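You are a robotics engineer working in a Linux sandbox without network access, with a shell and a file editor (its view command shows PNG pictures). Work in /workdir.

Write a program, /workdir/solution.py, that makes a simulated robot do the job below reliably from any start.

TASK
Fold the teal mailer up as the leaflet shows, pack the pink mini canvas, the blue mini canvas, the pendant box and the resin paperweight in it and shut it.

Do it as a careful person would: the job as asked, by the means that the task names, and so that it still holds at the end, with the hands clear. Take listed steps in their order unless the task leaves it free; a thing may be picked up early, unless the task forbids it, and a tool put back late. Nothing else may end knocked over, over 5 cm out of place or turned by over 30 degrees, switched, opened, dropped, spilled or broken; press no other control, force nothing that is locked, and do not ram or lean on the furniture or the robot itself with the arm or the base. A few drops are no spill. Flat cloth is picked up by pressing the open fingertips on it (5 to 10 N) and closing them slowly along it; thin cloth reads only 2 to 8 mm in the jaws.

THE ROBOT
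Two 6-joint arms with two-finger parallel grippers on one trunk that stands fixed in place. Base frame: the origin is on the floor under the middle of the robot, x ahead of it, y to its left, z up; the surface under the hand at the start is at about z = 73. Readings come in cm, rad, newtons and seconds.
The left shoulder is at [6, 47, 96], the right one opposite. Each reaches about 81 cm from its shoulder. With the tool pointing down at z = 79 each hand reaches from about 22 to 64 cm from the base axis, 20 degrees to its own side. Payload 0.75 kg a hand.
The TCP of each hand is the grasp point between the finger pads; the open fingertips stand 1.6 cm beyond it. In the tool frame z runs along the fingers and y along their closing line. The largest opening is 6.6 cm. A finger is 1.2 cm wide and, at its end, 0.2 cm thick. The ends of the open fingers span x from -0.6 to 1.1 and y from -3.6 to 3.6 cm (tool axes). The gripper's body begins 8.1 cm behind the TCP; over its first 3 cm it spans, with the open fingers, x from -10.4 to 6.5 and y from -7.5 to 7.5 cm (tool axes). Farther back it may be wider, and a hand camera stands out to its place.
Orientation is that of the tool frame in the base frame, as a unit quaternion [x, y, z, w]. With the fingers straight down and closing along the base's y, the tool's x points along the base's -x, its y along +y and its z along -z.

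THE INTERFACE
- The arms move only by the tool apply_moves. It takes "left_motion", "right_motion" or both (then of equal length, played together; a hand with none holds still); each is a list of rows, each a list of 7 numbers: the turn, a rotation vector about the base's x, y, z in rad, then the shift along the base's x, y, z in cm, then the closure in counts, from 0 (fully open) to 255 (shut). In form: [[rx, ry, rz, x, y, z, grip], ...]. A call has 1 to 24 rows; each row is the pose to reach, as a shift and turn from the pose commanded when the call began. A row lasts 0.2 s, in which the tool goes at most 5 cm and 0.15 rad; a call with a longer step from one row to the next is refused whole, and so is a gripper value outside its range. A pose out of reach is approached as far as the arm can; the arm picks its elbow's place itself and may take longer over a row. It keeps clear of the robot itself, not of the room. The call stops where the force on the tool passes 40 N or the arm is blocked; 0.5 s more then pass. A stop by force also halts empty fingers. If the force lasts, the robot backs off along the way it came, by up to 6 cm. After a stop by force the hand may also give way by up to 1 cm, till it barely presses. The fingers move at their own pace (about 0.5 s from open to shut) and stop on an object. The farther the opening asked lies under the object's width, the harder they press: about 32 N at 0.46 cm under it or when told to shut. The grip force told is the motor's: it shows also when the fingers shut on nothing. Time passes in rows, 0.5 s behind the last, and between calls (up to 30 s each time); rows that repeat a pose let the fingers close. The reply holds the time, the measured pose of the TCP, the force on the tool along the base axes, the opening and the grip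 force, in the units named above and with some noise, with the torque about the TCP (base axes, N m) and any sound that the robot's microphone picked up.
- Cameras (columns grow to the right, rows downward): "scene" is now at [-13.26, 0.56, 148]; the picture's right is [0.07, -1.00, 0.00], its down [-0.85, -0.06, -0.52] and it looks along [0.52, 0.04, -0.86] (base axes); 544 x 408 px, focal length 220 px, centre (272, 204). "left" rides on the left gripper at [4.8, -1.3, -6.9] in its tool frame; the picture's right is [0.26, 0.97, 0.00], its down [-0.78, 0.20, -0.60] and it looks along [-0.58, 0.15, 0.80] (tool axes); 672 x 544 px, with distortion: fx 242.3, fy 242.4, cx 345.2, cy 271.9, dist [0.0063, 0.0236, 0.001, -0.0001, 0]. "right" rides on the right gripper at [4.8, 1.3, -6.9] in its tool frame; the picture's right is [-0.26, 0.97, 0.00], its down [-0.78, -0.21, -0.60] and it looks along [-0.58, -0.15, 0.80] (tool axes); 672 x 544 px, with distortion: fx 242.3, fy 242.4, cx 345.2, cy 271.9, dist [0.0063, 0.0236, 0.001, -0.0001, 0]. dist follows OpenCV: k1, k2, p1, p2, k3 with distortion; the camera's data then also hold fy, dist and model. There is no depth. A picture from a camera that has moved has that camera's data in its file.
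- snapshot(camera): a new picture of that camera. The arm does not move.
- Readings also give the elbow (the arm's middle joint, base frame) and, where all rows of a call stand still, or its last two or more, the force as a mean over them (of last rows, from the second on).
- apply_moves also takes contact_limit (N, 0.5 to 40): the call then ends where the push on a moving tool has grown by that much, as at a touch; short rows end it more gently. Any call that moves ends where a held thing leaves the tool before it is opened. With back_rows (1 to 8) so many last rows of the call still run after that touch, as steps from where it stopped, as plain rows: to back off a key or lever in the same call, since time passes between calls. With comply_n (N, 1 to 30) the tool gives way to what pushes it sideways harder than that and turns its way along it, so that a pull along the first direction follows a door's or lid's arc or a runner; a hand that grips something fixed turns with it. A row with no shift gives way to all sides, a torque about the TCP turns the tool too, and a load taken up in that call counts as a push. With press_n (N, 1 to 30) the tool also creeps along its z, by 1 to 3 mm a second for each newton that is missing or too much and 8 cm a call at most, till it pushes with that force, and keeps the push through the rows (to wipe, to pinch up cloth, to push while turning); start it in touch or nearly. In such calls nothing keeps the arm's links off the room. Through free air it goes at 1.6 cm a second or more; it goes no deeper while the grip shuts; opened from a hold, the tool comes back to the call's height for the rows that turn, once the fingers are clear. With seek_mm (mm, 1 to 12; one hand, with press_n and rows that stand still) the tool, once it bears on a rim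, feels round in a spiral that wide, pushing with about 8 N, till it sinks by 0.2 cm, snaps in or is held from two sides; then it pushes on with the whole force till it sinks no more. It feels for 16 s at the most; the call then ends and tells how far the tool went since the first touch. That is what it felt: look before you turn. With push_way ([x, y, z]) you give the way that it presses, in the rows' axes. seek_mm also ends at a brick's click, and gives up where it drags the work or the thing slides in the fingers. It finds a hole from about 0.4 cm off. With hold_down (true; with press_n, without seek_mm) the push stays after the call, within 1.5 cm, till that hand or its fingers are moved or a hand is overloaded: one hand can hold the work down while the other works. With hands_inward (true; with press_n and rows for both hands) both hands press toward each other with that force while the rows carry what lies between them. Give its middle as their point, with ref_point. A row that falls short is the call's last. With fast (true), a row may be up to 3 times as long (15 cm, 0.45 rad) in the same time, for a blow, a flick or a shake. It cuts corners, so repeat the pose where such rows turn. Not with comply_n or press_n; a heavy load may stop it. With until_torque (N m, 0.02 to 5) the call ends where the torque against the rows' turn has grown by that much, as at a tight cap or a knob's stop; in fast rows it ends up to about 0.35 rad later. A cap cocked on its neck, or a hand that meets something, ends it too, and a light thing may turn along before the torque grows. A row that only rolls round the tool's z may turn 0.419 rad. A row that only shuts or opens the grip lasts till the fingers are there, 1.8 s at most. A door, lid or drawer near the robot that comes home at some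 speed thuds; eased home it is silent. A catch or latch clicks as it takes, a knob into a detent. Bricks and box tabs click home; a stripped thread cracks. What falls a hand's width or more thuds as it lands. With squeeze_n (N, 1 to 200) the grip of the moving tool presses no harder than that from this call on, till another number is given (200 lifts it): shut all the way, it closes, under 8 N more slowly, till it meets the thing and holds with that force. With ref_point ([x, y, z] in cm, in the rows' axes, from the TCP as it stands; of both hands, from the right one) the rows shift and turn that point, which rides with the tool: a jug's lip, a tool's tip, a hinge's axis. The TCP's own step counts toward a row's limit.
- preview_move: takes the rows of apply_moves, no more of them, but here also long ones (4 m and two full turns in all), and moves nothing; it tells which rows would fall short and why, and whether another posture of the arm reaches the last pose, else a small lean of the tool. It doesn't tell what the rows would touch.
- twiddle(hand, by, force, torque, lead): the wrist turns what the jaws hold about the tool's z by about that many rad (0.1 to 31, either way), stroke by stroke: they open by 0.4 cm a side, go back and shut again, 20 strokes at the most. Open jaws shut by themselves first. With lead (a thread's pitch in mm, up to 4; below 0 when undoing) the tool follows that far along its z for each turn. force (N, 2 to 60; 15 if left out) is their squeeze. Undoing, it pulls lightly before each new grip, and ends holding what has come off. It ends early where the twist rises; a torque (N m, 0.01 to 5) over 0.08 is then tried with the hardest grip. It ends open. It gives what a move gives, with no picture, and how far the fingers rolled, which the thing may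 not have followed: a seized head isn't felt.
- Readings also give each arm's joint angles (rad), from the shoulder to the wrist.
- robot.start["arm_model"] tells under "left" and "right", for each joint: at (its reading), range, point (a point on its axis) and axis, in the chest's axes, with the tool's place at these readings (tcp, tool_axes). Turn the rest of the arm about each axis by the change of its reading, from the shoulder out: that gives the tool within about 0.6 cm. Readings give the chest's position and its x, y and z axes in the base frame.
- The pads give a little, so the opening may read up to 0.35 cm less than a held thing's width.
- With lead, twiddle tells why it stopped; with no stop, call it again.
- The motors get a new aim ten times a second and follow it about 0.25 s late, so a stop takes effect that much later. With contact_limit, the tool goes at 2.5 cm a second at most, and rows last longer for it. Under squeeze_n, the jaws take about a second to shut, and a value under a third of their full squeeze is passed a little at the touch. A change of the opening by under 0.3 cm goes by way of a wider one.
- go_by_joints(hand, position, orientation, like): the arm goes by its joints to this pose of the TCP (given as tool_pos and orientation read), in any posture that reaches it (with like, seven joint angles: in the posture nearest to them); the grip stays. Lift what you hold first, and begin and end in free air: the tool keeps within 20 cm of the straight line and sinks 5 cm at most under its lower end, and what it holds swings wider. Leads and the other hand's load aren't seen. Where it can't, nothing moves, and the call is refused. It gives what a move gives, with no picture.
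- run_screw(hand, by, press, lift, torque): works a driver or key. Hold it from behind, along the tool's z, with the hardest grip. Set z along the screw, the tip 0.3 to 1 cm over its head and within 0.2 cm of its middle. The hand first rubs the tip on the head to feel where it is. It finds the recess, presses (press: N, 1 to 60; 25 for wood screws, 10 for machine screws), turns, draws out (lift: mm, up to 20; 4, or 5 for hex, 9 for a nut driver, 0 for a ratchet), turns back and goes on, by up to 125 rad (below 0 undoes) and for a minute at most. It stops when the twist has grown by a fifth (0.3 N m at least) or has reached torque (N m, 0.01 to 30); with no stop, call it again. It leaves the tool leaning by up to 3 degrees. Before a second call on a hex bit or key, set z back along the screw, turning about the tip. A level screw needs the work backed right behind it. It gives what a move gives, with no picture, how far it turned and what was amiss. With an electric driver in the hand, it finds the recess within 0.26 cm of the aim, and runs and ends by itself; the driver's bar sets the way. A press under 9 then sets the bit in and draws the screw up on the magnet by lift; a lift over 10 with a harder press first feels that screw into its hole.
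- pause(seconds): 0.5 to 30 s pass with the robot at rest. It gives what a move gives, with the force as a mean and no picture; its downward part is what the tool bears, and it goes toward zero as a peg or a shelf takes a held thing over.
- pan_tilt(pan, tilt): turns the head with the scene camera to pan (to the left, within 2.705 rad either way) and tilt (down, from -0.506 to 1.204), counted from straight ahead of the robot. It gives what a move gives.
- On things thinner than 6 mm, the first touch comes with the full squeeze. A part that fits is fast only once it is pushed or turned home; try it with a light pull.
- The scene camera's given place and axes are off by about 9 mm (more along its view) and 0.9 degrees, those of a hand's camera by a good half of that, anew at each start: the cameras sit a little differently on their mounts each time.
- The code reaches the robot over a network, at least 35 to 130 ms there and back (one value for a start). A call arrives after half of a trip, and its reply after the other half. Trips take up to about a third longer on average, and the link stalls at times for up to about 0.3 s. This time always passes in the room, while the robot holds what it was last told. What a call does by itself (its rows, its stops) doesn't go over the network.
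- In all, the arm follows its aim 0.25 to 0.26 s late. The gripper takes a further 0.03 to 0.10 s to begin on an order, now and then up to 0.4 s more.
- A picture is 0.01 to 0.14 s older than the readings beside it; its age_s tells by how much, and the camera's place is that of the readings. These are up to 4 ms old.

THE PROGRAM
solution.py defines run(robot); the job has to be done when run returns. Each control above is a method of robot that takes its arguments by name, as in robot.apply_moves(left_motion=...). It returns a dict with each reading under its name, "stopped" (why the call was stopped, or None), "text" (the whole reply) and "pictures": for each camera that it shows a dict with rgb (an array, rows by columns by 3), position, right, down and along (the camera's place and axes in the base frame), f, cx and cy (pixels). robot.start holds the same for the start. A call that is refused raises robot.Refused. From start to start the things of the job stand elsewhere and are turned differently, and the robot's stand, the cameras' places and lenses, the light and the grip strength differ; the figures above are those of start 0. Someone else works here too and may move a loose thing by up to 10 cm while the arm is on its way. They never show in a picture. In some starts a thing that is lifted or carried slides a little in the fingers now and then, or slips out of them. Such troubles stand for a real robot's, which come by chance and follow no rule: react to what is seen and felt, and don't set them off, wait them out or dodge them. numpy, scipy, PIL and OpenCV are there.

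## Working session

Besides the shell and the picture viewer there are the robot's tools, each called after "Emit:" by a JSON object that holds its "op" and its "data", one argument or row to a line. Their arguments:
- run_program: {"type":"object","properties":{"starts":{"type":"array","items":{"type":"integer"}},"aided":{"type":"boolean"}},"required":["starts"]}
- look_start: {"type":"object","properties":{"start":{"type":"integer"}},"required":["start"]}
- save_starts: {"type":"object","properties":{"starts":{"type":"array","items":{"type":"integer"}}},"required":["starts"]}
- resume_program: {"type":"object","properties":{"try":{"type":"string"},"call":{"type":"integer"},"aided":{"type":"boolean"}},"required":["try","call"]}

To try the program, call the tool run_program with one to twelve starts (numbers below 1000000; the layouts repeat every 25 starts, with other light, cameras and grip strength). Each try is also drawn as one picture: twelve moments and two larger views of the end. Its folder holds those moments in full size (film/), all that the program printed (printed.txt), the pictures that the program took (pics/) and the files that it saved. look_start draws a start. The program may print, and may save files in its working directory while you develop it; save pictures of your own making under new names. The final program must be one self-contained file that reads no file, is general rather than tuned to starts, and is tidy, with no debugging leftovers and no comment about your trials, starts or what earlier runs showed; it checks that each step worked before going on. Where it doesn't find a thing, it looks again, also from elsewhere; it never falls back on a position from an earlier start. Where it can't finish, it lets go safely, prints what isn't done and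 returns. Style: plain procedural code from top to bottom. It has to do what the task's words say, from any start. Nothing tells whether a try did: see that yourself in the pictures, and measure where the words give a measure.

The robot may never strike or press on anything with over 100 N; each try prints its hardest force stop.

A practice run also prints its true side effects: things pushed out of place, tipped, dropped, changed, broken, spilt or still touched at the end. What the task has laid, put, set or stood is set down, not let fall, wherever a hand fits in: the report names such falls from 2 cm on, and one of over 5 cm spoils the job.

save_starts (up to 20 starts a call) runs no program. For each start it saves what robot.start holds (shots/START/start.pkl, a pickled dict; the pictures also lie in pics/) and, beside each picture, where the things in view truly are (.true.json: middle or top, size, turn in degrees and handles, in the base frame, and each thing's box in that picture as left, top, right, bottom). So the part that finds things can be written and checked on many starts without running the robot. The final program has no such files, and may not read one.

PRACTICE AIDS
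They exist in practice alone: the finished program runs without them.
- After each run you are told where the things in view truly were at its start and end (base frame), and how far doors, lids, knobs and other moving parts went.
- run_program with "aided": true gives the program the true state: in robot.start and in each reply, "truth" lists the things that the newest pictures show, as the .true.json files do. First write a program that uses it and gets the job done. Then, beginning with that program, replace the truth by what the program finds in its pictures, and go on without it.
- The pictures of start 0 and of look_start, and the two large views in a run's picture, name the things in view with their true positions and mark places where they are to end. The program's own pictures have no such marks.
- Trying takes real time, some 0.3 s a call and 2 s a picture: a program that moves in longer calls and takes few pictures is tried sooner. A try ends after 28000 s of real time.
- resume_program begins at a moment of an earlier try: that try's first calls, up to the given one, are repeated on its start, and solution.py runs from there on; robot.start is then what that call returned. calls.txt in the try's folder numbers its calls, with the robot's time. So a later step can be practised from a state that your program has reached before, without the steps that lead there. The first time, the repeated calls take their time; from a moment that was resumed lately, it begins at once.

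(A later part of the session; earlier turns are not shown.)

```bash
cd /workdir/dev; cat p_arm.py p_move.py p_look.py
```

```text
# ---------------------------------------------------------------- the arm's geometry
JOINTS = [0, 1, 3, 4, 5, 6]


def arm_chain(model, chest):
    """Joint readings, points, axes and limits, and the tool's pose at these readings, in the base frame."""
    u, _, vt = np.linalg.svd(np.array(model['tool_axes'], float).T)
    axes = np.array(model['axis'], float)[JOINTS]
    return {'at': np.array(model['at'])[JOINTS], 'points': np.array(model['point'])[JOINTS] + chest,
            'axes': axes / np.linalg.norm(axes, axis=1)[:, None], 'range': np.array(model['range'])[JOINTS],
            'tool': pose(u @ vt, np.array(model['tcp']) + chest)}


def forward(chain, q):
    """The tool's pose at the joint angles q, and the joints' axes and points."""
    T, axes, points = np.eye(4), [], []
    for axis, point, angle in zip(chain['axes'], chain['points'], q - chain['at']):
        axes.append(T[:3, :3] @ axis)
        points.append(T[:3, :3] @ point + T[:3, 3])
        turn = cv2.Rodrigues(axis * angle)[0]
        T = T @ pose(turn, point - turn @ point)
    return T @ chain['tool'], np.array(axes), np.array(points)


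def jacobian(T, axes, points):
    return np.r_[axes.T, np.cross(axes, T[:3, 3] - points).T]


def gap(goal, T):
    """The turn and the shift that take T to the goal."""
    return np.r_[Rot.from_matrix(goal[:3, :3] @ T[:3, :3].T).as_rotvec(), goal[:3, 3] - T[:3, 3]]


def inverse(chain, goal, q):
    """Joint angles near q for a pose, and by how many cm they miss it."""
    weight = np.array([20, 20, 20, 1, 1, 1.0])
    for _ in range(40):
        T, axes, points = forward(chain, q)
        e, J = gap(goal, T) * weight, jacobian(T, axes, points) * weight[:, None]
        if np.linalg.norm(e) < 2e-3:
            break
        dq = np.linalg.solve(J.T @ J + 0.3 * np.eye(6), J.T @ e)
        q = np.clip(q + dq / max(1, np.abs(dq).max() / 0.3), chain['range'][:, 0], chain['range'][:, 1])
    return q, np.linalg.norm(e)


def postures_for(chain, goal):
    """The two elbow-up postures for a pose; the wrist bends one way in the first and the other way in the second."""
    wrist = goal[:3, 3] - 20 * goal[:3, 2] - chain['points'][0]
    free = {**chain, 'range': np.r_[chain['range'][:3], [(-9, 9)] * 3]}
    seed = np.array([-np.arctan2(wrist[1], wrist[0]), 0.2, 1.5, 0, 1.4, 0])
    for roll in (0, -2, 2):
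        q, miss = inverse(free, goal, seed + [0, 0, 0, 0, 0, roll])
        if miss < 0.05:
            break
    both = [q, np.r_[q[:3], q[3] + np.pi, -q[4], q[5] + np.pi]]
    return [np.clip((p + np.pi) % (2 * np.pi) - np.pi, *chain['range'].T) for p in sorted(both, key=lambda p: -p[4])]


def follow(chain, q, poses):
    """How ill a way through these poses suits the arm when it starts in the posture q (under 1 is good)."""
    T, worst = poses[0], 0
    for goal in poses:
        for T in between(T, goal, 8, 0.3):
            ahead, miss = inverse(chain, T, q)
            room = np.minimum(ahead - chain['range'][:, 0], chain['range'][:, 1] - ahead).min()
            stretch = np.linalg.norm(T[:3, 3] - 20 * T[:3, 2] - chain['points'][1])
            worst = max(worst, miss + 6 * max(0, 0.2 - room) + max(0, np.abs(ahead - q).max() - 0.6)
                        + 0.25 * max(0, 24 - stretch, stretch - 58.5) + 0.08 * abs(ahead[3]) + 0.03 * abs(ahead[5]))
            if worst > 6:
                return worst
            q = ahead
    return worst
# ---------------------------------------------------------------- moving the hands
def counts(opening):
    return int(np.clip(round(255 * (1 - opening / 6.6)), 0, 255))


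def note(reply):
    if 'left_tool_pos' in reply:
        S['now'] = reply
        S['clicks'] += sum(line.count('click') for line in reply['text'].split('\n') if line.startswith('heard'))
    return reply


def read_pose(hand):
    return pose(Rot.from_quat(S['now'][hand + '_orientation']).as_matrix(), S['now'][hand + '_tool_pos'])


def true_pose(hand):
    """The reading, corrected by what the hand's camera has shown."""
    T = read_pose(hand)
    return pose(T[:3, :3] @ S['twist'][hand], T[:3, 3] + S['shift'][hand])


def joints(hand):
    return np.array(S['now'][hand + '_joint angles'])[JOINTS]


def as_read(hand, T):
    """What the readings say when the tool truly is at T."""
    return pose(T[:3, :3] @ S['twist'][hand].T, T[:3, 3] - S['shift'][hand])


def between(T, goal, step, turn):
    g = gap(goal, T)
    n = int(max(np.linalg.norm(g[3:]) / step, np.linalg.norm(g[:3]) / turn)) + 1
    return [pose(cv2.Rodrigues(g[:3] * i / n)[0] @ T[:3, :3], T[:3, 3] + g[3:] * i / n) for i in range(1, n + 1)]


def rebase(hand):
    """Takes the hand's present miss as an error to be made up, not as a load."""
    S['aim'][hand] = inverse(S['chain'][hand], read_pose(hand), joints(hand))[0]


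def commands_through(hand, way, step, turn, led):
    """The poses to command, a row apart, for a way of (pose, grip) points. Each joint may be led by its dead band."""
    chain, q, lead, band = S['chain'][hand], S['aim'][hand], S['lead'][hand], S['band'][hand]
    T = forward(chain, q)[0]
    last = forward(chain, q + lead)[0]
    out = [(last, S['grip'][hand])]
    for goal, grip in way:
        S['grip'][hand] = S['grip'][hand] if grip is None else grip
        for T in between(T, as_read(hand, goal), step, turn):
            ahead = inverse(chain, T, q)[0]
            q, lead = ahead, np.clip(lead + 12 * led * (ahead - q), -band, band)
            lead = np.clip(q + lead, *chain['range'].T) - q
            out += [(C, S['grip'][hand]) for C in between(out[-1][0], forward(chain, q + lead)[0], 4.8, 0.145)]
    S['aim'][hand], S['lead'][hand] = q, lead
    return out


def play(ways, step=3.5, turn=0.125, touching=False, led=True, **options):
    """Takes one or both hands through their ways. A hand that is touching keeps its aim, so it presses but does not wind up."""
    plans = {hand: commands_through(hand, way, step, turn, led) for hand, way in ways.items()}
    count = max(len(plan) for plan in plans.values())
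    plans = {hand: plan + plan[-1:] * (count - len(plan)) for hand, plan in plans.items()}
    for i in range(0, count - 1, 24):
        motions = {hand + '_motion': [[*map(float, gap(C, plan[i][0])), grip] for C, grip in plan[i + 1:i + 25]] for hand, plan in plans.items()}
        reply = note(S['robot'].apply_moves(**motions, **options))
        short = 'out of reach' in reply['text']
        if reply['stopped'] or short:
            break
    for hand in HANDS:
        if reply['stopped'] or (short and hand in plans):
            S['lead'][hand] = np.zeros(6)
        if reply['stopped'] or (hand in plans and (short or not touching)):
            rebase(hand)
    return not (reply['stopped'] or short)


def move(hand, *goals, grip=None, **options):
    return play({hand: [(goal, grip) for goal in goals]}, **options)


def aim_of(hand):
    T = forward(S['chain'][hand], S['aim'][hand])[0]
    return pose(T[:3, :3] @ S['twist'][hand], T[:3, 3] + S['shift'][hand])


def settle(hand, goal, near=0.2, tries=2):
    """Corrects the hand's pose in free air till it is near the goal."""
    for _ in range(tries):
        g = gap(goal, true_pose(hand))
        if np.linalg.norm(g[3:]) < near and np.linalg.norm(g[:3]) < 0.12 * near:
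            break
        move(hand, goal)
    return np.linalg.norm(gap(goal, true_pose(hand))[3:])


def shifted(T, by):
    return pose(T[:3, :3], T[:3, 3] + by)


def tip_of(finger=0, opening=6.6):
    """A fingertip in the tool frame: finger is -1 or 1 for one of them, 0 for the middle between them."""
    return np.array([0.36, finger * opening / 2, 1.64])


def at(point, turn, tip):
    """The tool's pose that puts the tip at a point, both point and turn being given in the mailer frame."""
    return S['mailer'] @ pose(turn, np.array(point, float) - turn @ tip)


def where(hand, tip):
    """The tip's place in the mailer frame."""
    return (np.linalg.inv(S['mailer']) @ true_pose(hand) @ [*tip, 1])[:3]


def wait(seconds):
    note(S['robot'].pause(seconds=seconds))


def snapshot(camera):
    return note(S['robot'].snapshot(camera=camera))['pictures'][camera]


def begin(robot):
    S.update(robot=robot, now=robot.start, grip={h: 0 for h in HANDS}, twist={h: np.eye(3) for h in HANDS},
             shift={h: np.zeros(3) for h in HANDS}, angles={}, mount={}, usual={h: np.eye(3) for h in HANDS},
             looked={}, clicks=0)
    S['chain'] = {h: arm_chain(robot.start['arm_model'][h], np.array(robot.start['chest position'])) for h in HANDS}
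    S.update(aim={}, lead={h: np.zeros(6) for h in HANDS}, band={h: np.radians([0.15, 1.15, 0.4, 0.2, 0.35, 0.15]) for h in HANDS})
    for hand in HANDS:
        rebase(hand)
        S['mount'][hand] = fit_mount(robot.start['pictures'][hand], nominal_mount(hand), robot.start[hand + '_grip_width'])[0]




# ---------------------------------------------------------------- getting about
PARK = {'left': pose(frame(-UP, [0, 1, 0]), [31, 62, 104]), 'right': pose(frame(-UP, [0, 1, 0]), [30, -45, 103])}
# Points on the outside of a hand, in the tool frame: its fingers, their rail, the camera, the box behind and the wrist.
HAND = np.array([(x, y, z) for xs, ys, z in (((0.4,), (-3.5, 0, 3.5), 1.7), ((0,), (-5.5, 0, 5.5), -3), ((-2, 2), (-7.5, -2.5, 2.5, 7.5), -8),
                                             ((6.5,), (-2, 2), -7), ((-6.5, -11), (-2, 2), -9), ((-2.5, 2.5), (-2.5, 2.5), -16), ((-2.5, 2.5), (-2.5, 2.5), -22))
                 for x in xs for y in ys])


def sine(degrees):
    return np.sin(np.radians(degrees))


def cosine(degrees):
    return np.cos(np.radians(degrees))


def wrap(degrees):
    return (degrees + 180) % 360 - 180


def plan_posture(hand, poses):
    """How ill a way through these poses suits the arm at best, and the posture in which to begin it."""
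    chain, way = S['chain'][hand], [as_read(hand, T) for T in poses]
    plans = [(follow(chain, q, way) + 0.15 * (q[4] * S['aim'][hand][4] < 0), q) for q in postures_for(chain, way[0])]
    return min(plans, key=lambda plan: plan[0])


def strain(hand, poses):
    return plan_posture(hand, poses)[0]


def raised(T, height):
    return shifted(T, UP * max(0, height - T[2, 3]))


def swing(hand, q):
    """Goes through free air to a posture, joint by joint."""
    T = forward(S['chain'][hand], q)[0]
    try:
        note(S['robot'].go_by_joints(hand=hand, position=T[:3, 3].tolist(), orientation=Rot.from_matrix(T[:3, :3]).as_quat().tolist(),
                                     like=np.insert(q, 2, 0).tolist()))
    except S['robot'].Refused:
        return False
    S['lead'][hand] = np.zeros(6)
    rebase(hand)
    return True


def passing_height(T):
    """How high the tool must be, at this place and so turned, for the hand to pass over the mailer."""
    if 'mailer' not in S:
        return TABLE
    card = surface(S['angles']) @ S['mailer'][:3, :3].T + S['mailer'][:3, 3]
    hand = HAND @ T[:3, :3].T
    near = np.linalg.norm(card[:, None, :2] - T[:2, 3] - hand[:, :2], axis=2) < 4
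    return np.where(near, card[:, 2:] + 3.5 - hand[:, 2], TABLE).max()


def travel(hand, goal, height=TABLE + 9, grip=None, then=()):
    """Goes up, across by the joints and down to the goal, in the posture that suits the poses to follow.
    Keeps above the mailer and above the given height. Tells whether the hand got there."""
    chain = S['chain'][hand]
    up, over = (raised(T, max(height, passing_height(T))) for T in (aim_of(hand), goal))
    end = plan_posture(hand, [over, goal, *then])[1]
    start = inverse(chain, as_read(hand, up), S['aim'][hand])[0]
    if start[4] * end[4] > 0 and min(abs(start[4]), abs(end[4])) > 0.15:
        count = int(np.abs(end - start).max() / 0.11) + 1
        way = [forward(chain, start + (end - start) * i / count)[0] for i in range(count + 1)]
        way = [pose(T[:3, :3] @ S['twist'][hand], T[:3, 3] + S['shift'][hand]) for T in way]
        need = [max(height - 1, passing_height(T)) for T in way]
        way = [raised(T, max(need[max(i - 1, 0):i + 2])) for i, T in enumerate(way)]
        if play({hand: [(way[0], None)] + [(T, grip) for T in way[1:] + [goal]]}, step=4.5, turn=0.14):
            return True
        if S['now']['stopped']:
            return False
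    height = max(height + 3, TABLE + 9 + surface(S['angles'])[:, 2].max())
    move(hand, raised(aim_of(hand), height), step=4.5)
    while end[1] > -0.8 and (np.c_[HAND, np.ones(len(HAND))] @ forward(chain, end)[0][2]).min() < height - 4:
        end[1] -= 0.04
    swing(hand, end)
    return np.abs(joints(hand) - end).max() < 0.5 and move(hand, over, goal, grip=grip, step=4.5)


def park(hand):
    if np.linalg.norm(true_pose(hand)[:3, 3] - PARK[hand][:3, 3]) > 4:
        travel(hand, PARK[hand], TABLE + 12)


# ---------------------------------------------------------------- keeping track of the mailer
def look(hand, loose=None, wide=1, astray=0.25):
    """Takes a picture with a hand's camera and corrects the mailer's pose, its loose creases and the hand's own pose.
    wide scales the doubt about the mailer's pose, astray is that about the hand's place. Tells whether the mailer was recognised."""
    pic, read, before = snapshot(hand), read_pose(hand), S['mailer']
    moved = np.abs(joints(hand) - S['looked'][hand]).max() if hand in S['looked'] else None
    still = moved is not None and moved < 0.03
    twist, shift = (S['twist'][hand], S['shift'][hand]) if still else (S['usual'][hand], np.zeros(3))
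    unsure = 3.5 if moved is None else 1.3 + min(1.2, 0.5 * moved)

    def slack(wide, astray):
        hand_slack = [0.01] * 3 + [0.06] * 3 if still else [np.radians(unsure + astray)] * 3 + [astray, astray, 0.15 + astray / 3]
        return np.r_[0.05 * wide, 1.2 * wide, 1.2 * wide, hand_slack]

    def poses(w):
        return before @ nudge([0, 0, *w[:3], 0]), pose(read[:3, :3] @ twist @ cv2.Rodrigues(w[3:6])[0], read[:3, 3] + shift + w[6:])

    def view(w):
        M, T = poses(w)
        return np.linalg.inv(M) @ T @ S['mount'][hand]

    w, angles, matched, total = fit_hand_view(pic, view, slack(wide, astray), S['angles'], loose or {}, max(wide, 2 * astray))
    if matched < max(25, 0.7 * total):
        other = seek_in_view(pic, view, slack(wide, 1.6 * astray) if astray > 1 else slack(3.5, astray), S['angles'], loose or {})
        if other[2] > 1.2 * matched + 10 and other[2] / other[3] > matched / max(total, 1) + 0.12:
            w, angles, matched, total = other
    S['fit'] = pic, view(w), angles, matched, total, w
    if matched < max(18, 0.4 * total) or np.abs(w / slack(wide, astray))[3:].max() > (8 if still else 4):
        return False
    S['angles'], (S['mailer'], T) = angles, poses(w)
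    S['twist'][hand], S['shift'][hand] = read[:3, :3].T @ T[:3, :3], shift + w[6:]
    S['usual'][hand] = S['usual'][hand] @ cv2.Rodrigues(w[3:6] * (1 if moved is None else 0.3))[0]
    S['looked'][hand] = joints(hand)
    return True


def seen_from_head():
    """The mailer's pose as the head's camera sees it near where it is thought to be, or None."""
    pic = snapshot('scene')
    cam = np.linalg.inv(S['mailer']) @ camera_of(pic)
    w, _, matched, total = fit_view(pic, lambda w: nudge(w) @ cam, [0.004, 0.004, 0.1, 2, 2, 0.6], S['angles'], {}, (10, 8, 6, 4, 3, 3))
    return level(S['mailer'] @ np.linalg.inv(nudge(w))) if matched > max(70, 0.3 * total) else None


def square_up(seen, trust):
    """The left hand's camera cannot tell a turn of the hand about the upright from one of the mailer; the head's can. Turns both to agree with it."""
    error = 90 if seen is None else wrap(yaw_of(seen) - yaw_of(S['mailer']))
    if abs(error) < 8:
        T, turn = true_pose('left'), turn_about(UP, trust * error)
        S['mailer'] = pose(turn, T[:3, 3] - turn @ T[:3, 3]) @ S['mailer']
        S['twist']['left'] = S['twist']['left'] @ turn_about(T[2, :3], trust * error)
        S['usual']['left'] = S['usual']['left'] @ turn_about(T[2, :3], trust ** 3 * error)


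def overview():
    """A pose from which the left hand's camera sees the mailer."""
    x, y = S['mailer'][:2, 3]
    height = 27 if S['angles'].get('back', 0) > 20 and S['angles'].get('lid', 0) < 60 else 17
    return pose(frame(-UP, [0, 1, 0]), [np.clip(x - 5, 30, 48), max(y, 5), TABLE + height])


def find_mailer(loose=None):
    """Finds the mailer afresh: roughly with the head's camera, then with the left hand's. A box looks alike from both ends, so it is taken not to have turned round."""
    yaws = yaw_of(S['mailer']) + np.arange(-108, 109, 6) if angle_of('outerL') > 80 else np.arange(-180, 180, 6)
    for pan, tilt in ((0.45, 0.95), (0.1, 1.0), (0.75, 0.9)):
        park('left')
        note(S['robot'].pan_tilt(pan=pan, tilt=tilt))
        T = mailer_in_scene(snapshot('scene'), S['angles'], yaws)
        if T is None:
            continue
        S['mailer'] = T
        travel('left', overview(), TABLE + 17)
        if look('left', loose, 3):
            square_up(T, 1)
            return True
    return False


def see_mailer(loose=None, wide=2):
    """Looks for the mailer from where the left hand is, then from above, then afresh."""
    return look('left', loose, wide) or (travel('left', overview(), TABLE + 17) and look('left', loose, wide)) or find_mailer(loose)


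def apart(T, U):
    """How far two poses lie from each other, in cm; five degrees count as one."""
    return np.linalg.norm(gap(T, U) * [12, 12, 12, 1, 1, 1])


def come_to(way_of, loose, grip=0):
    """Brings the left hand to the first pose of a way, and looks at the mailer from there.
    way_of gives the way, which is worked out anew if the mailer is not where it was thought to be."""
    sought = False
    for _ in range(4):
        way = way_of()
        if strain('left', way) > 3.5:
            return False
        there = travel('left', way[0], grip=grip, then=way[1:])
        if there and (look('left', loose, 0.8) or sought):
            square_up(seen_from_head(), 0.75)
            if apart(way_of()[0], way[0]) < 4:
                return True
        else:
            sought = find_mailer(loose)
    return False


def pinch(hand, T):
    """Shuts the fingers at a pose. Tells whether they then hold card."""
    settle(hand, T)
    move(hand, *[T] * 4, grip=255, squeeze_n=200, touching=True)
    return has_card(hand)


def has_card(hand):
    return 0.08 < S['now'][hand + '_grip_width'] < 0.7


def unpinch(hand, opening=4.0):
    move(hand, *[aim_of(hand)] * 2, grip=counts(opening), squeeze_n=200, touching=True)
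    rebase(hand)
```

```bash
cd /workdir/dev; cat p_ops.py
```

```text
# ---------------------------------------------------------------- sliding the flat blank
HUB = (38.5, 39.0)


def pressing(force):
    return {'press_n': force, 'push_way': [0, 0, -1], 'touching': True}


def press_down(hand, T, force, **options):
    """Sets the fingertips down at a pose and presses."""
    move(hand, shifted(T, UP * 1.2))
    settle(hand, shifted(T, UP * 1.2), 0.15)
    move(hand, shifted(T, UP * 0.1), step=1)
    return move(hand, *[aim_of(hand)] * 5, **pressing(force), **options)


def lift_off(hand, by=5, grip=None, **options):
    move(hand, shifted(aim_of(hand), UP * 1.2), touching=True, grip=grip, **options)
    rebase(hand)
    move(hand, shifted(aim_of(hand), UP * by))


def middle_of(M):
    """The point about which the flat blank turns in the least room, and its yaw."""
    return np.array([*(M @ [0, 5, 0, 1])[:2], yaw_of(M)])


def ride(stops):
    """Mailer poses, a small step apart, through stops of its middle and yaw."""
    way = []
    for a, b in zip(stops, stops[1:]):
        a, b = np.array(a), np.array(b)
        count = int(max(np.linalg.norm(b[:2] - a[:2]) / 2.5, abs(b[2] - a[2]) / 6)) + 1
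        way += [flat_pose(*(a + (b - a) * i / count)) @ pose(np.eye(3), [0, -5, 0]) for i in range(1, count + 1)]
    return way


def drag(spots, shift, turn):
    """Presses the open fingertips on one of these spots of the flat blank and drags it. The fingers slip, so they go farther than it should."""
    def stroke(spot, s):
        start = middle_of(S['mailer'])
        way = [S['mailer']] + ride([start, start + [*(1.15 * shift), turn]])
        turns = [turn_about(UP, turn * f) @ frame(-UP, [0, s, 0]) for f in np.linspace(-0.3, 0.7, len(way))]
        return [M @ pose(R, [*spot, CARD] - R @ tip_of()) for M, R in zip(way, turns)]

    def cost(choice):
        way = stroke(*choice)
        return strain('left', way[::3] + way[-1:]) + max(0, 33 - min(T[0, 3] for T in way)) + 0.02 * np.linalg.norm(choice[0])

    choice = min([(spot, s) for spot in spots for s in (1, -1)], key=cost)
    before = S['mailer']
    travel('left', shifted(stroke(*choice)[0], UP * 7), grip=0)
    if not see_mailer() or apart(before, S['mailer']) > 3 or true_pose('left')[2, 3] > TABLE + 12:
        return
    way = stroke(*choice)
    press_down('left', way[0], 7)
    sunk = aim_of('left')[2, 3] - way[0][2, 3]
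    move('left', *[shifted(T, UP * sunk) for T in way[1:]], step=2.6, turn=0.14, led=False, **pressing(7))
    lift_off('left')
    find_mailer()


def bring_blank():
    """Drags the flat blank to where it can be turned, and turns it till its front crease points roughly along the arm."""
    for _ in range(12):
        x, y, yaw = middle_of(S['mailer'])
        shift = np.array(HUB) - (x, y)
        turn = min((wrap(goal - yaw) for goal in (-22, 183)), key=abs)
        if np.linalg.norm(shift) > (4 if abs(turn) > 22 else 6):
            drag([(0, 0), (0, 8), (0, 16), (7, 0), (-7, 0), (14, 0), (-14, 0), (0, -7)], shift, 0)
        elif abs(turn) > 22:
            drag([(12.2 * a, 5.9 * b) for a in (1, -1) for b in (1, -1)], shift, np.clip(turn, -60, 60))
        else:
            return True
    return False


# ---------------------------------------------------------------- bending flaps
# A hinge is a point on a crease and the way the flat flap points from it, in the mailer frame.
FRONT = (np.array([-2.4, -5.9, 0]), np.array([0, -1.0, 0]))
NOTCH = (np.array([0, -5.9, 0]), FRONT[1])
EAR = (np.array([9.5, 8.3, 0]), np.array([1.0, 0, 0]))


def angle_of(name):
    return S['angles'].get(name, 0.0)


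def outward(side):
    return np.array([1.0 if side == 'R' else -1.0, 0, 0])


def stepwise(stops, size=8):
    """Points between the stops, a small step apart."""
    stops = np.array(stops, float)
    return [a + (b - a) * f for a, b in zip(stops, stops[1:]) for f in np.linspace(0, 1, int(np.abs(b - a).max() / size) + 2)[1:]]


def rolled(out, s, roll):
    """The tool's turn with the fingers across a crease, leaning inward by roll; the finger s is the outer one."""
    return frame(-UP * cosine(roll) + out * sine(roll), s * (out * cosine(roll) + UP * sine(roll)))


def on_flap(hinge, s, angle, radius=2.9):
    """The tool's pose with the fingers along a flap that stands at this angle, and their tips this far from the crease."""
    crease, out = hinge
    return at(crease + UP * CARD / 2 + radius * (out * cosine(angle) + UP * sine(angle)), rolled(out, s, angle - 90), tip_of())


def better_way_round(way_of):
    """Which of the left hand's two ways round suits a way; way_of gives the poses for each."""
    return min((1, -1), key=lambda s: strain('left', way_of(s)))


def lift_edge(name, hinge, depth):
    """Lifts a flat flap a little: one fingertip presses behind its crease, the other catches its edge, and the hand rolls over.
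    Tells whether a finger then fits under it."""
    crease, out = hinge
    spot = crease - out * min(6.35 - depth, 1.45)
    s = better_way_round(lambda s: [at(spot + UP * 4, rolled(out, s, r), tip_of(-s)) for r in (0, 42, -50)])

    def over(height, roll=-2.6):
        return at(spot + UP * height, rolled(out, s, roll), tip_of(-s))

    if not come_to(lambda: [over(4), over(0, 42)], {name: 8}):
        return False
    held = 0
    if press_down('left', over(0.2), 13, led=False):
        move('left', aim_of('left'), aim_of('left'), grip=counts(depth - 0.7), squeeze_n=11, led=False, **pressing(13))
        tip = tip_of(-s, S['now']['left_grip_width'])
        pivot = (np.linalg.inv(S['mailer']) @ aim_of('left') @ [*tip, 1])[:3]
        for roll in (2, 4.5, 7, 10, 14, 19, 26, 34, 42):
            pivot[2] = (np.linalg.inv(S['mailer']) @ aim_of('left') @ [*tip, 1])[2]
            move('left', at(pivot - out * 0.06 * (roll + 2.6), rolled(out, s, roll), tip), turn=0.06, led=False, **pressing(13))
            if S['now']['left_grip_force'] < 3:
                break
            held = roll
    S['angles'][name] = max(angle_of(name), 0.68 * held - 7)
    lift_off('left', 4, grip=0, squeeze_n=200)
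    move('left', over(7, 0))
    return see_mailer({name: 14}) and held >= 26 and angle_of(name) > 14


def scoop_up(hinge, name, length):
    """Slides a fingertip along the table under a lifted flap, pinches the flap and bends it till it stays well up."""
    crease, out = hinge
    s = better_way_round(lambda s: [on_flap(hinge, s, a) for a in (32, 70, 110)])

    def scoop(reach, height, roll=-59, opening=6.6):
        return at(crease + out * reach + UP * height, rolled(out, s, roll), tip_of(s, opening))

    if not come_to(lambda: [scoop(8, 3), scoop(2.6, 0.2), on_flap(hinge, s, 110)], {name: 6}):
        return
    reach = length * cosine(angle_of(name)) - np.clip(1.65 * length * sine(angle_of(name)), 1.5, 2.8)
    move('left', scoop(length + 1.2, 0.8))
    settle('left', scoop(length + 1.2, 0.8))
    move('left', scoop(length + 0.8, 0), scoop(reach - 0.3, 0), step=1, touching=True)
    play({'left': [(scoop(reach * (1 - 0.2 * f), 0.1 + 0.8 * reach * f, -59 + 14 * f, 6.6 * (1 - f)), int(255 * f)) for f in np.linspace(0.1, 1, 8)]},
         touching=True, squeeze_n=200)
    move('left', *[on_flap(hinge, s, 45, reach + 0.6)] * 3, grip=255, touching=True)
    if has_card('left'):
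        move('left', *[on_flap(hinge, s, a, reach + 0.6) for a, in stepwise([[45], [112], [60]])], touching=True, turn=0.09)
        S['angles'][name] = 55 if has_card('left') else 35
    unpinch('left', 6)
    move('left', on_flap(hinge, s, 60, 9.5))
    see_mailer({name: 30})


def raise_flap(hinge, name, length, edge, bring):
    """Gets a flat flap up far enough to be pinched. edge tells where to lift it; bring takes the mailer to where that can be done."""
    for _ in range(14):
        if angle_of(name) > 41:
            return True
        if bring() and (angle_of(name) > 24 or lift_edge(name, *edge)):
            scoop_up(hinge, name, length)
    return False


def take_flap(hinge, name, s, then=list):
    """Pinches a raised flap; then gives the poses that are to follow. Tells whether the hand holds it."""
    def on(radius):
        return on_flap(hinge, s, max(angle_of(name), 50), radius)

    if not come_to(lambda: [on(8.5), on(2.9), *then()], {name: 5}, counts(4.5)):
        return False
    move('left', on(7), on(2.9))
    if pinch('left', on(2.9)):
        S['angles'][name] = max(angle_of(name), 50)
        return True
    unpinch('left', 6.6)
    move('left', on(9))
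    see_mailer({name: 30})
    return False


def bend(hinge, name, s, to):
    """Turns the held flap about its crease. Tells whether the hand still has it."""
    way = [on_flap(hinge, s, a) for a, in stepwise([[angle_of(name)], [to]])]
    S['angles'][name] = to
    return move('left', *way, touching=True, turn=0.09) and has_card('left')


def leave_flap(hinge, name, s, rest):
    """Eases the held flap back to where it will rest, and lets go."""
    bend(hinge, name, s, rest)
    unpinch('left', 4.5)
    move('left', on_flap(hinge, s, rest, 9))


# ---------------------------------------------------------------- carrying the mailer by its front wall
def carry_way(goal, by):
    """The mailer's poses on its way to a goal, turning by so many degrees. It swings out to turn, away from the things on the table."""
    if angle_of('back') < 40:
        a, b = middle_of(S['mailer']), middle_of(goal)
        b[2] = a[2] + by
        return ride([a, *([(*HUB, a[2]), (*HUB, b[2])] if abs(by) > 40 else []), b])
    start = np.array([*S['mailer'][:2, 3], yaw_of(S['mailer'])])
    end = np.array([*goal[:2, 3], start[2] + by])
    count = int(max(np.linalg.norm((end - start)[:2]) / 2.5, abs(by) / 6)) + 1
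    swing_out = np.array([0, max(0, 31 - (start[1] + end[1]) / 2) * min(1, abs(by) / 90), 0])
    return [flat_pose(*(start + (end - start) * f + swing_out * sine(180 * f))) for f in np.linspace(0, 1, count + 1)[1:]]


def carried(s, goal, by):
    """The hand's poses that slide the mailer to a goal, turning it by about so many degrees."""
    grasp = np.linalg.inv(S['mailer']) @ on_flap(FRONT, s, max(angle_of('front'), 80))
    return [M @ grasp for M in carry_way(goal, by + wrap(yaw_of(goal) - yaw_of(S['mailer']) - by))]


def slide(s, goal, by):
    """Slides the mailer by the held front wall."""
    grasp = np.linalg.inv(S['mailer']) @ on_flap(FRONT, s, max(angle_of('front'), 80))
    move('left', *carried(s, goal, by), touching=True)
    S['mailer'] = level(true_pose('left') @ np.linalg.inv(grasp))
    S['angles']['front'] = max(angle_of('front'), 80)


def leave_front(s):
    """Lets go of the front wall. While the side walls do not hold it yet, it is first stood upright."""
    if angle_of('outerR') < 80:
        bend(FRONT, 'front', s, 94)
    leave_flap(FRONT, 'front', s, 87)
    S['angles']['front'] = 84 if angle_of('outerR') < 80 else 87


def carry(goal):
    """Slides the mailer toward a goal: all the way, or half of it if the arm cannot turn it so far in one go."""
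    def cost(choice):
        way = carried(*choice)
        return strain('left', [on_flap(FRONT, choice[0], 84, 8.5)] + way[::3] + way[-1:]) + abs(choice[2]) / 400

    by = wrap(yaw_of(goal) - yaw_of(S['mailer']))
    turns = [by] + [by - 360 * np.sign(by)] * int(abs(by) > 150)
    choice = min([(s, goal, turn) for s in (1, -1) for turn in turns], key=cost)
    if cost(choice) > 1.8 and abs(by) > 60:
        choice = min([(s, flat_pose(42, 36, yaw_of(S['mailer']) + turn / 2), turn / 2) for s in (1, -1) for turn in turns], key=cost)
    if take_flap(FRONT, 'front', choice[0], lambda: carried(*choice)[::3]):
        slide(*choice)
        leave_front(choice[0])
        see_mailer()


def station(x, y, yaw, near=3):
    """Brings the mailer to a place. Tells whether it then stands there."""
    for tries in range(5):
        if apart(S['mailer'], flat_pose(x, y, yaw)) < near + 0.5 * tries:
            return True
        carry(flat_pose(x, y, yaw))
    return False


# ---------------------------------------------------------------- the front and back walls and their ears
BACK_STATION = (48, 45, 87)


def fold_front():
    """Raises the front wall and holds it far over till its crease has set."""
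    def way(s):
        return [on_flap(FRONT, s, a) for a in (55, 100, 147)]

    if not raise_flap(FRONT, 'front', 5.7, (NOTCH, 4.9), bring_blank):
        return False
    s = better_way_round(way)
    if not ((strain('left', way(s)) < 2 or station(40, 33, -15)) and take_flap(FRONT, 'front', s, lambda: way(s))):
        return False
    held = bend(FRONT, 'front', s, 147)
    if held:
        wait(24)
    leave_flap(FRONT, 'front', s, 92)
    S['angles']['front'] = 84
    return see_mailer({'front': 8 if held else 48}) and held and angle_of('front') > 78


def wall_of(ear):
    return 'front' if ear[0] == 'f' else 'back'


def on_ear(ear, s, slant, wall, angle, back=0.0):
    """The tool's pose on an ear, for these angles of its wall and itself. The fingers come over its top edge, or slanted from its tip."""
    sx, sy = outward(ear[-1])[0], 1 if ear[0] == 'b' else -1
    turns, shifts = fold({wall_of(ear): wall, ear: angle})
    k, out = NAMES.index(ear), np.array([sx * sine(slant), sy * cosine(slant), 0])
    return at(turns[k] @ (np.array([sx * (11.7 + slant / 100), sy * 8.9, 0]) + back * out) + shifts[k], turns[k] @ frame(-out, s * UP), tip_of())


def work_ear(ear, stops, slants):
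    """Pinches an ear and takes it through these angles of its wall and itself, waiting where a crease is to set.
    Tells whether both then stand."""
    wall = wall_of(ear)

    def now():
        return angle_of(wall), angle_of(ear)

    def way(s, slant):
        return [on_ear(ear, s, slant, *now(), 7)] + [on_ear(ear, s, slant, *a) for a in [now()] + stops]

    s, slant = min([(s, slant) for s in (1, -1) for slant in slants], key=lambda c: strain('left', way(*c)))
    if not come_to(lambda: way(s, slant), {ear: 6, wall: 5, 'lid': 2}, counts(4.5)):
        return False
    move('left', on_ear(ear, s, slant, *now(), 4.5), on_ear(ear, s, slant, *now()))
    held = pinch('left', on_ear(ear, s, slant, *now()))
    for stop in stops:
        if held:
            move('left', *[shifted(on_ear(ear, s, slant, *a), UP * 0.3) for a in stepwise([now(), stop])], touching=True, turn=0.09)
            S['angles'].update({wall: stop[0], ear: stop[1]})
            held = has_card('left')
        if held and max(stop) > 120:
            wait(24 if stop[0] > 120 else 10)
    unpinch('left', 5.5)
    move('left', on_ear(ear, s, slant, *now(), 1.5), shifted(on_ear(ear, s, slant - 15 * (slant > 30), *now(), 3), 3.5 * UP))
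    if held:
        S['angles'].update({wall: 76, ear: 74})
    done = see_mailer({ear: 14, wall: 6, 'lid': 2} if held else {ear: 42, wall: 42}) and held and min(now()) > 52
    if done:
        S['angles'][ear] = np.clip(angle_of(ear), 72, 84)
    return done


def fold_back():
    """Raises the back wall by its right ear, and folds that ear in."""
    if angle_of('back') < 40 and not raise_flap(EAR, 'bearR', 5.4, (EAR, 5.4), lambda: station(*BACK_STATION, 3.5)):
        return False
    stops = [(45, 25)] * (angle_of('back') < 40) + [(90, 0), (143, -18), (62, 0), (62, 142), (82, 86)]
    return station(*BACK_STATION, 5) and work_ear('bearR', stops, [50])


def fold_ear(ear):
    if ear == 'bearL':
        return station(45, 43, 92) and work_ear(ear, [(62, 0), (62, 142), (82, 86)], [50])
    return station(40, 43, 88, 4) and work_ear(ear, [(62, 0), (62, 142), (86, 86)], [0, 20, 40])
```

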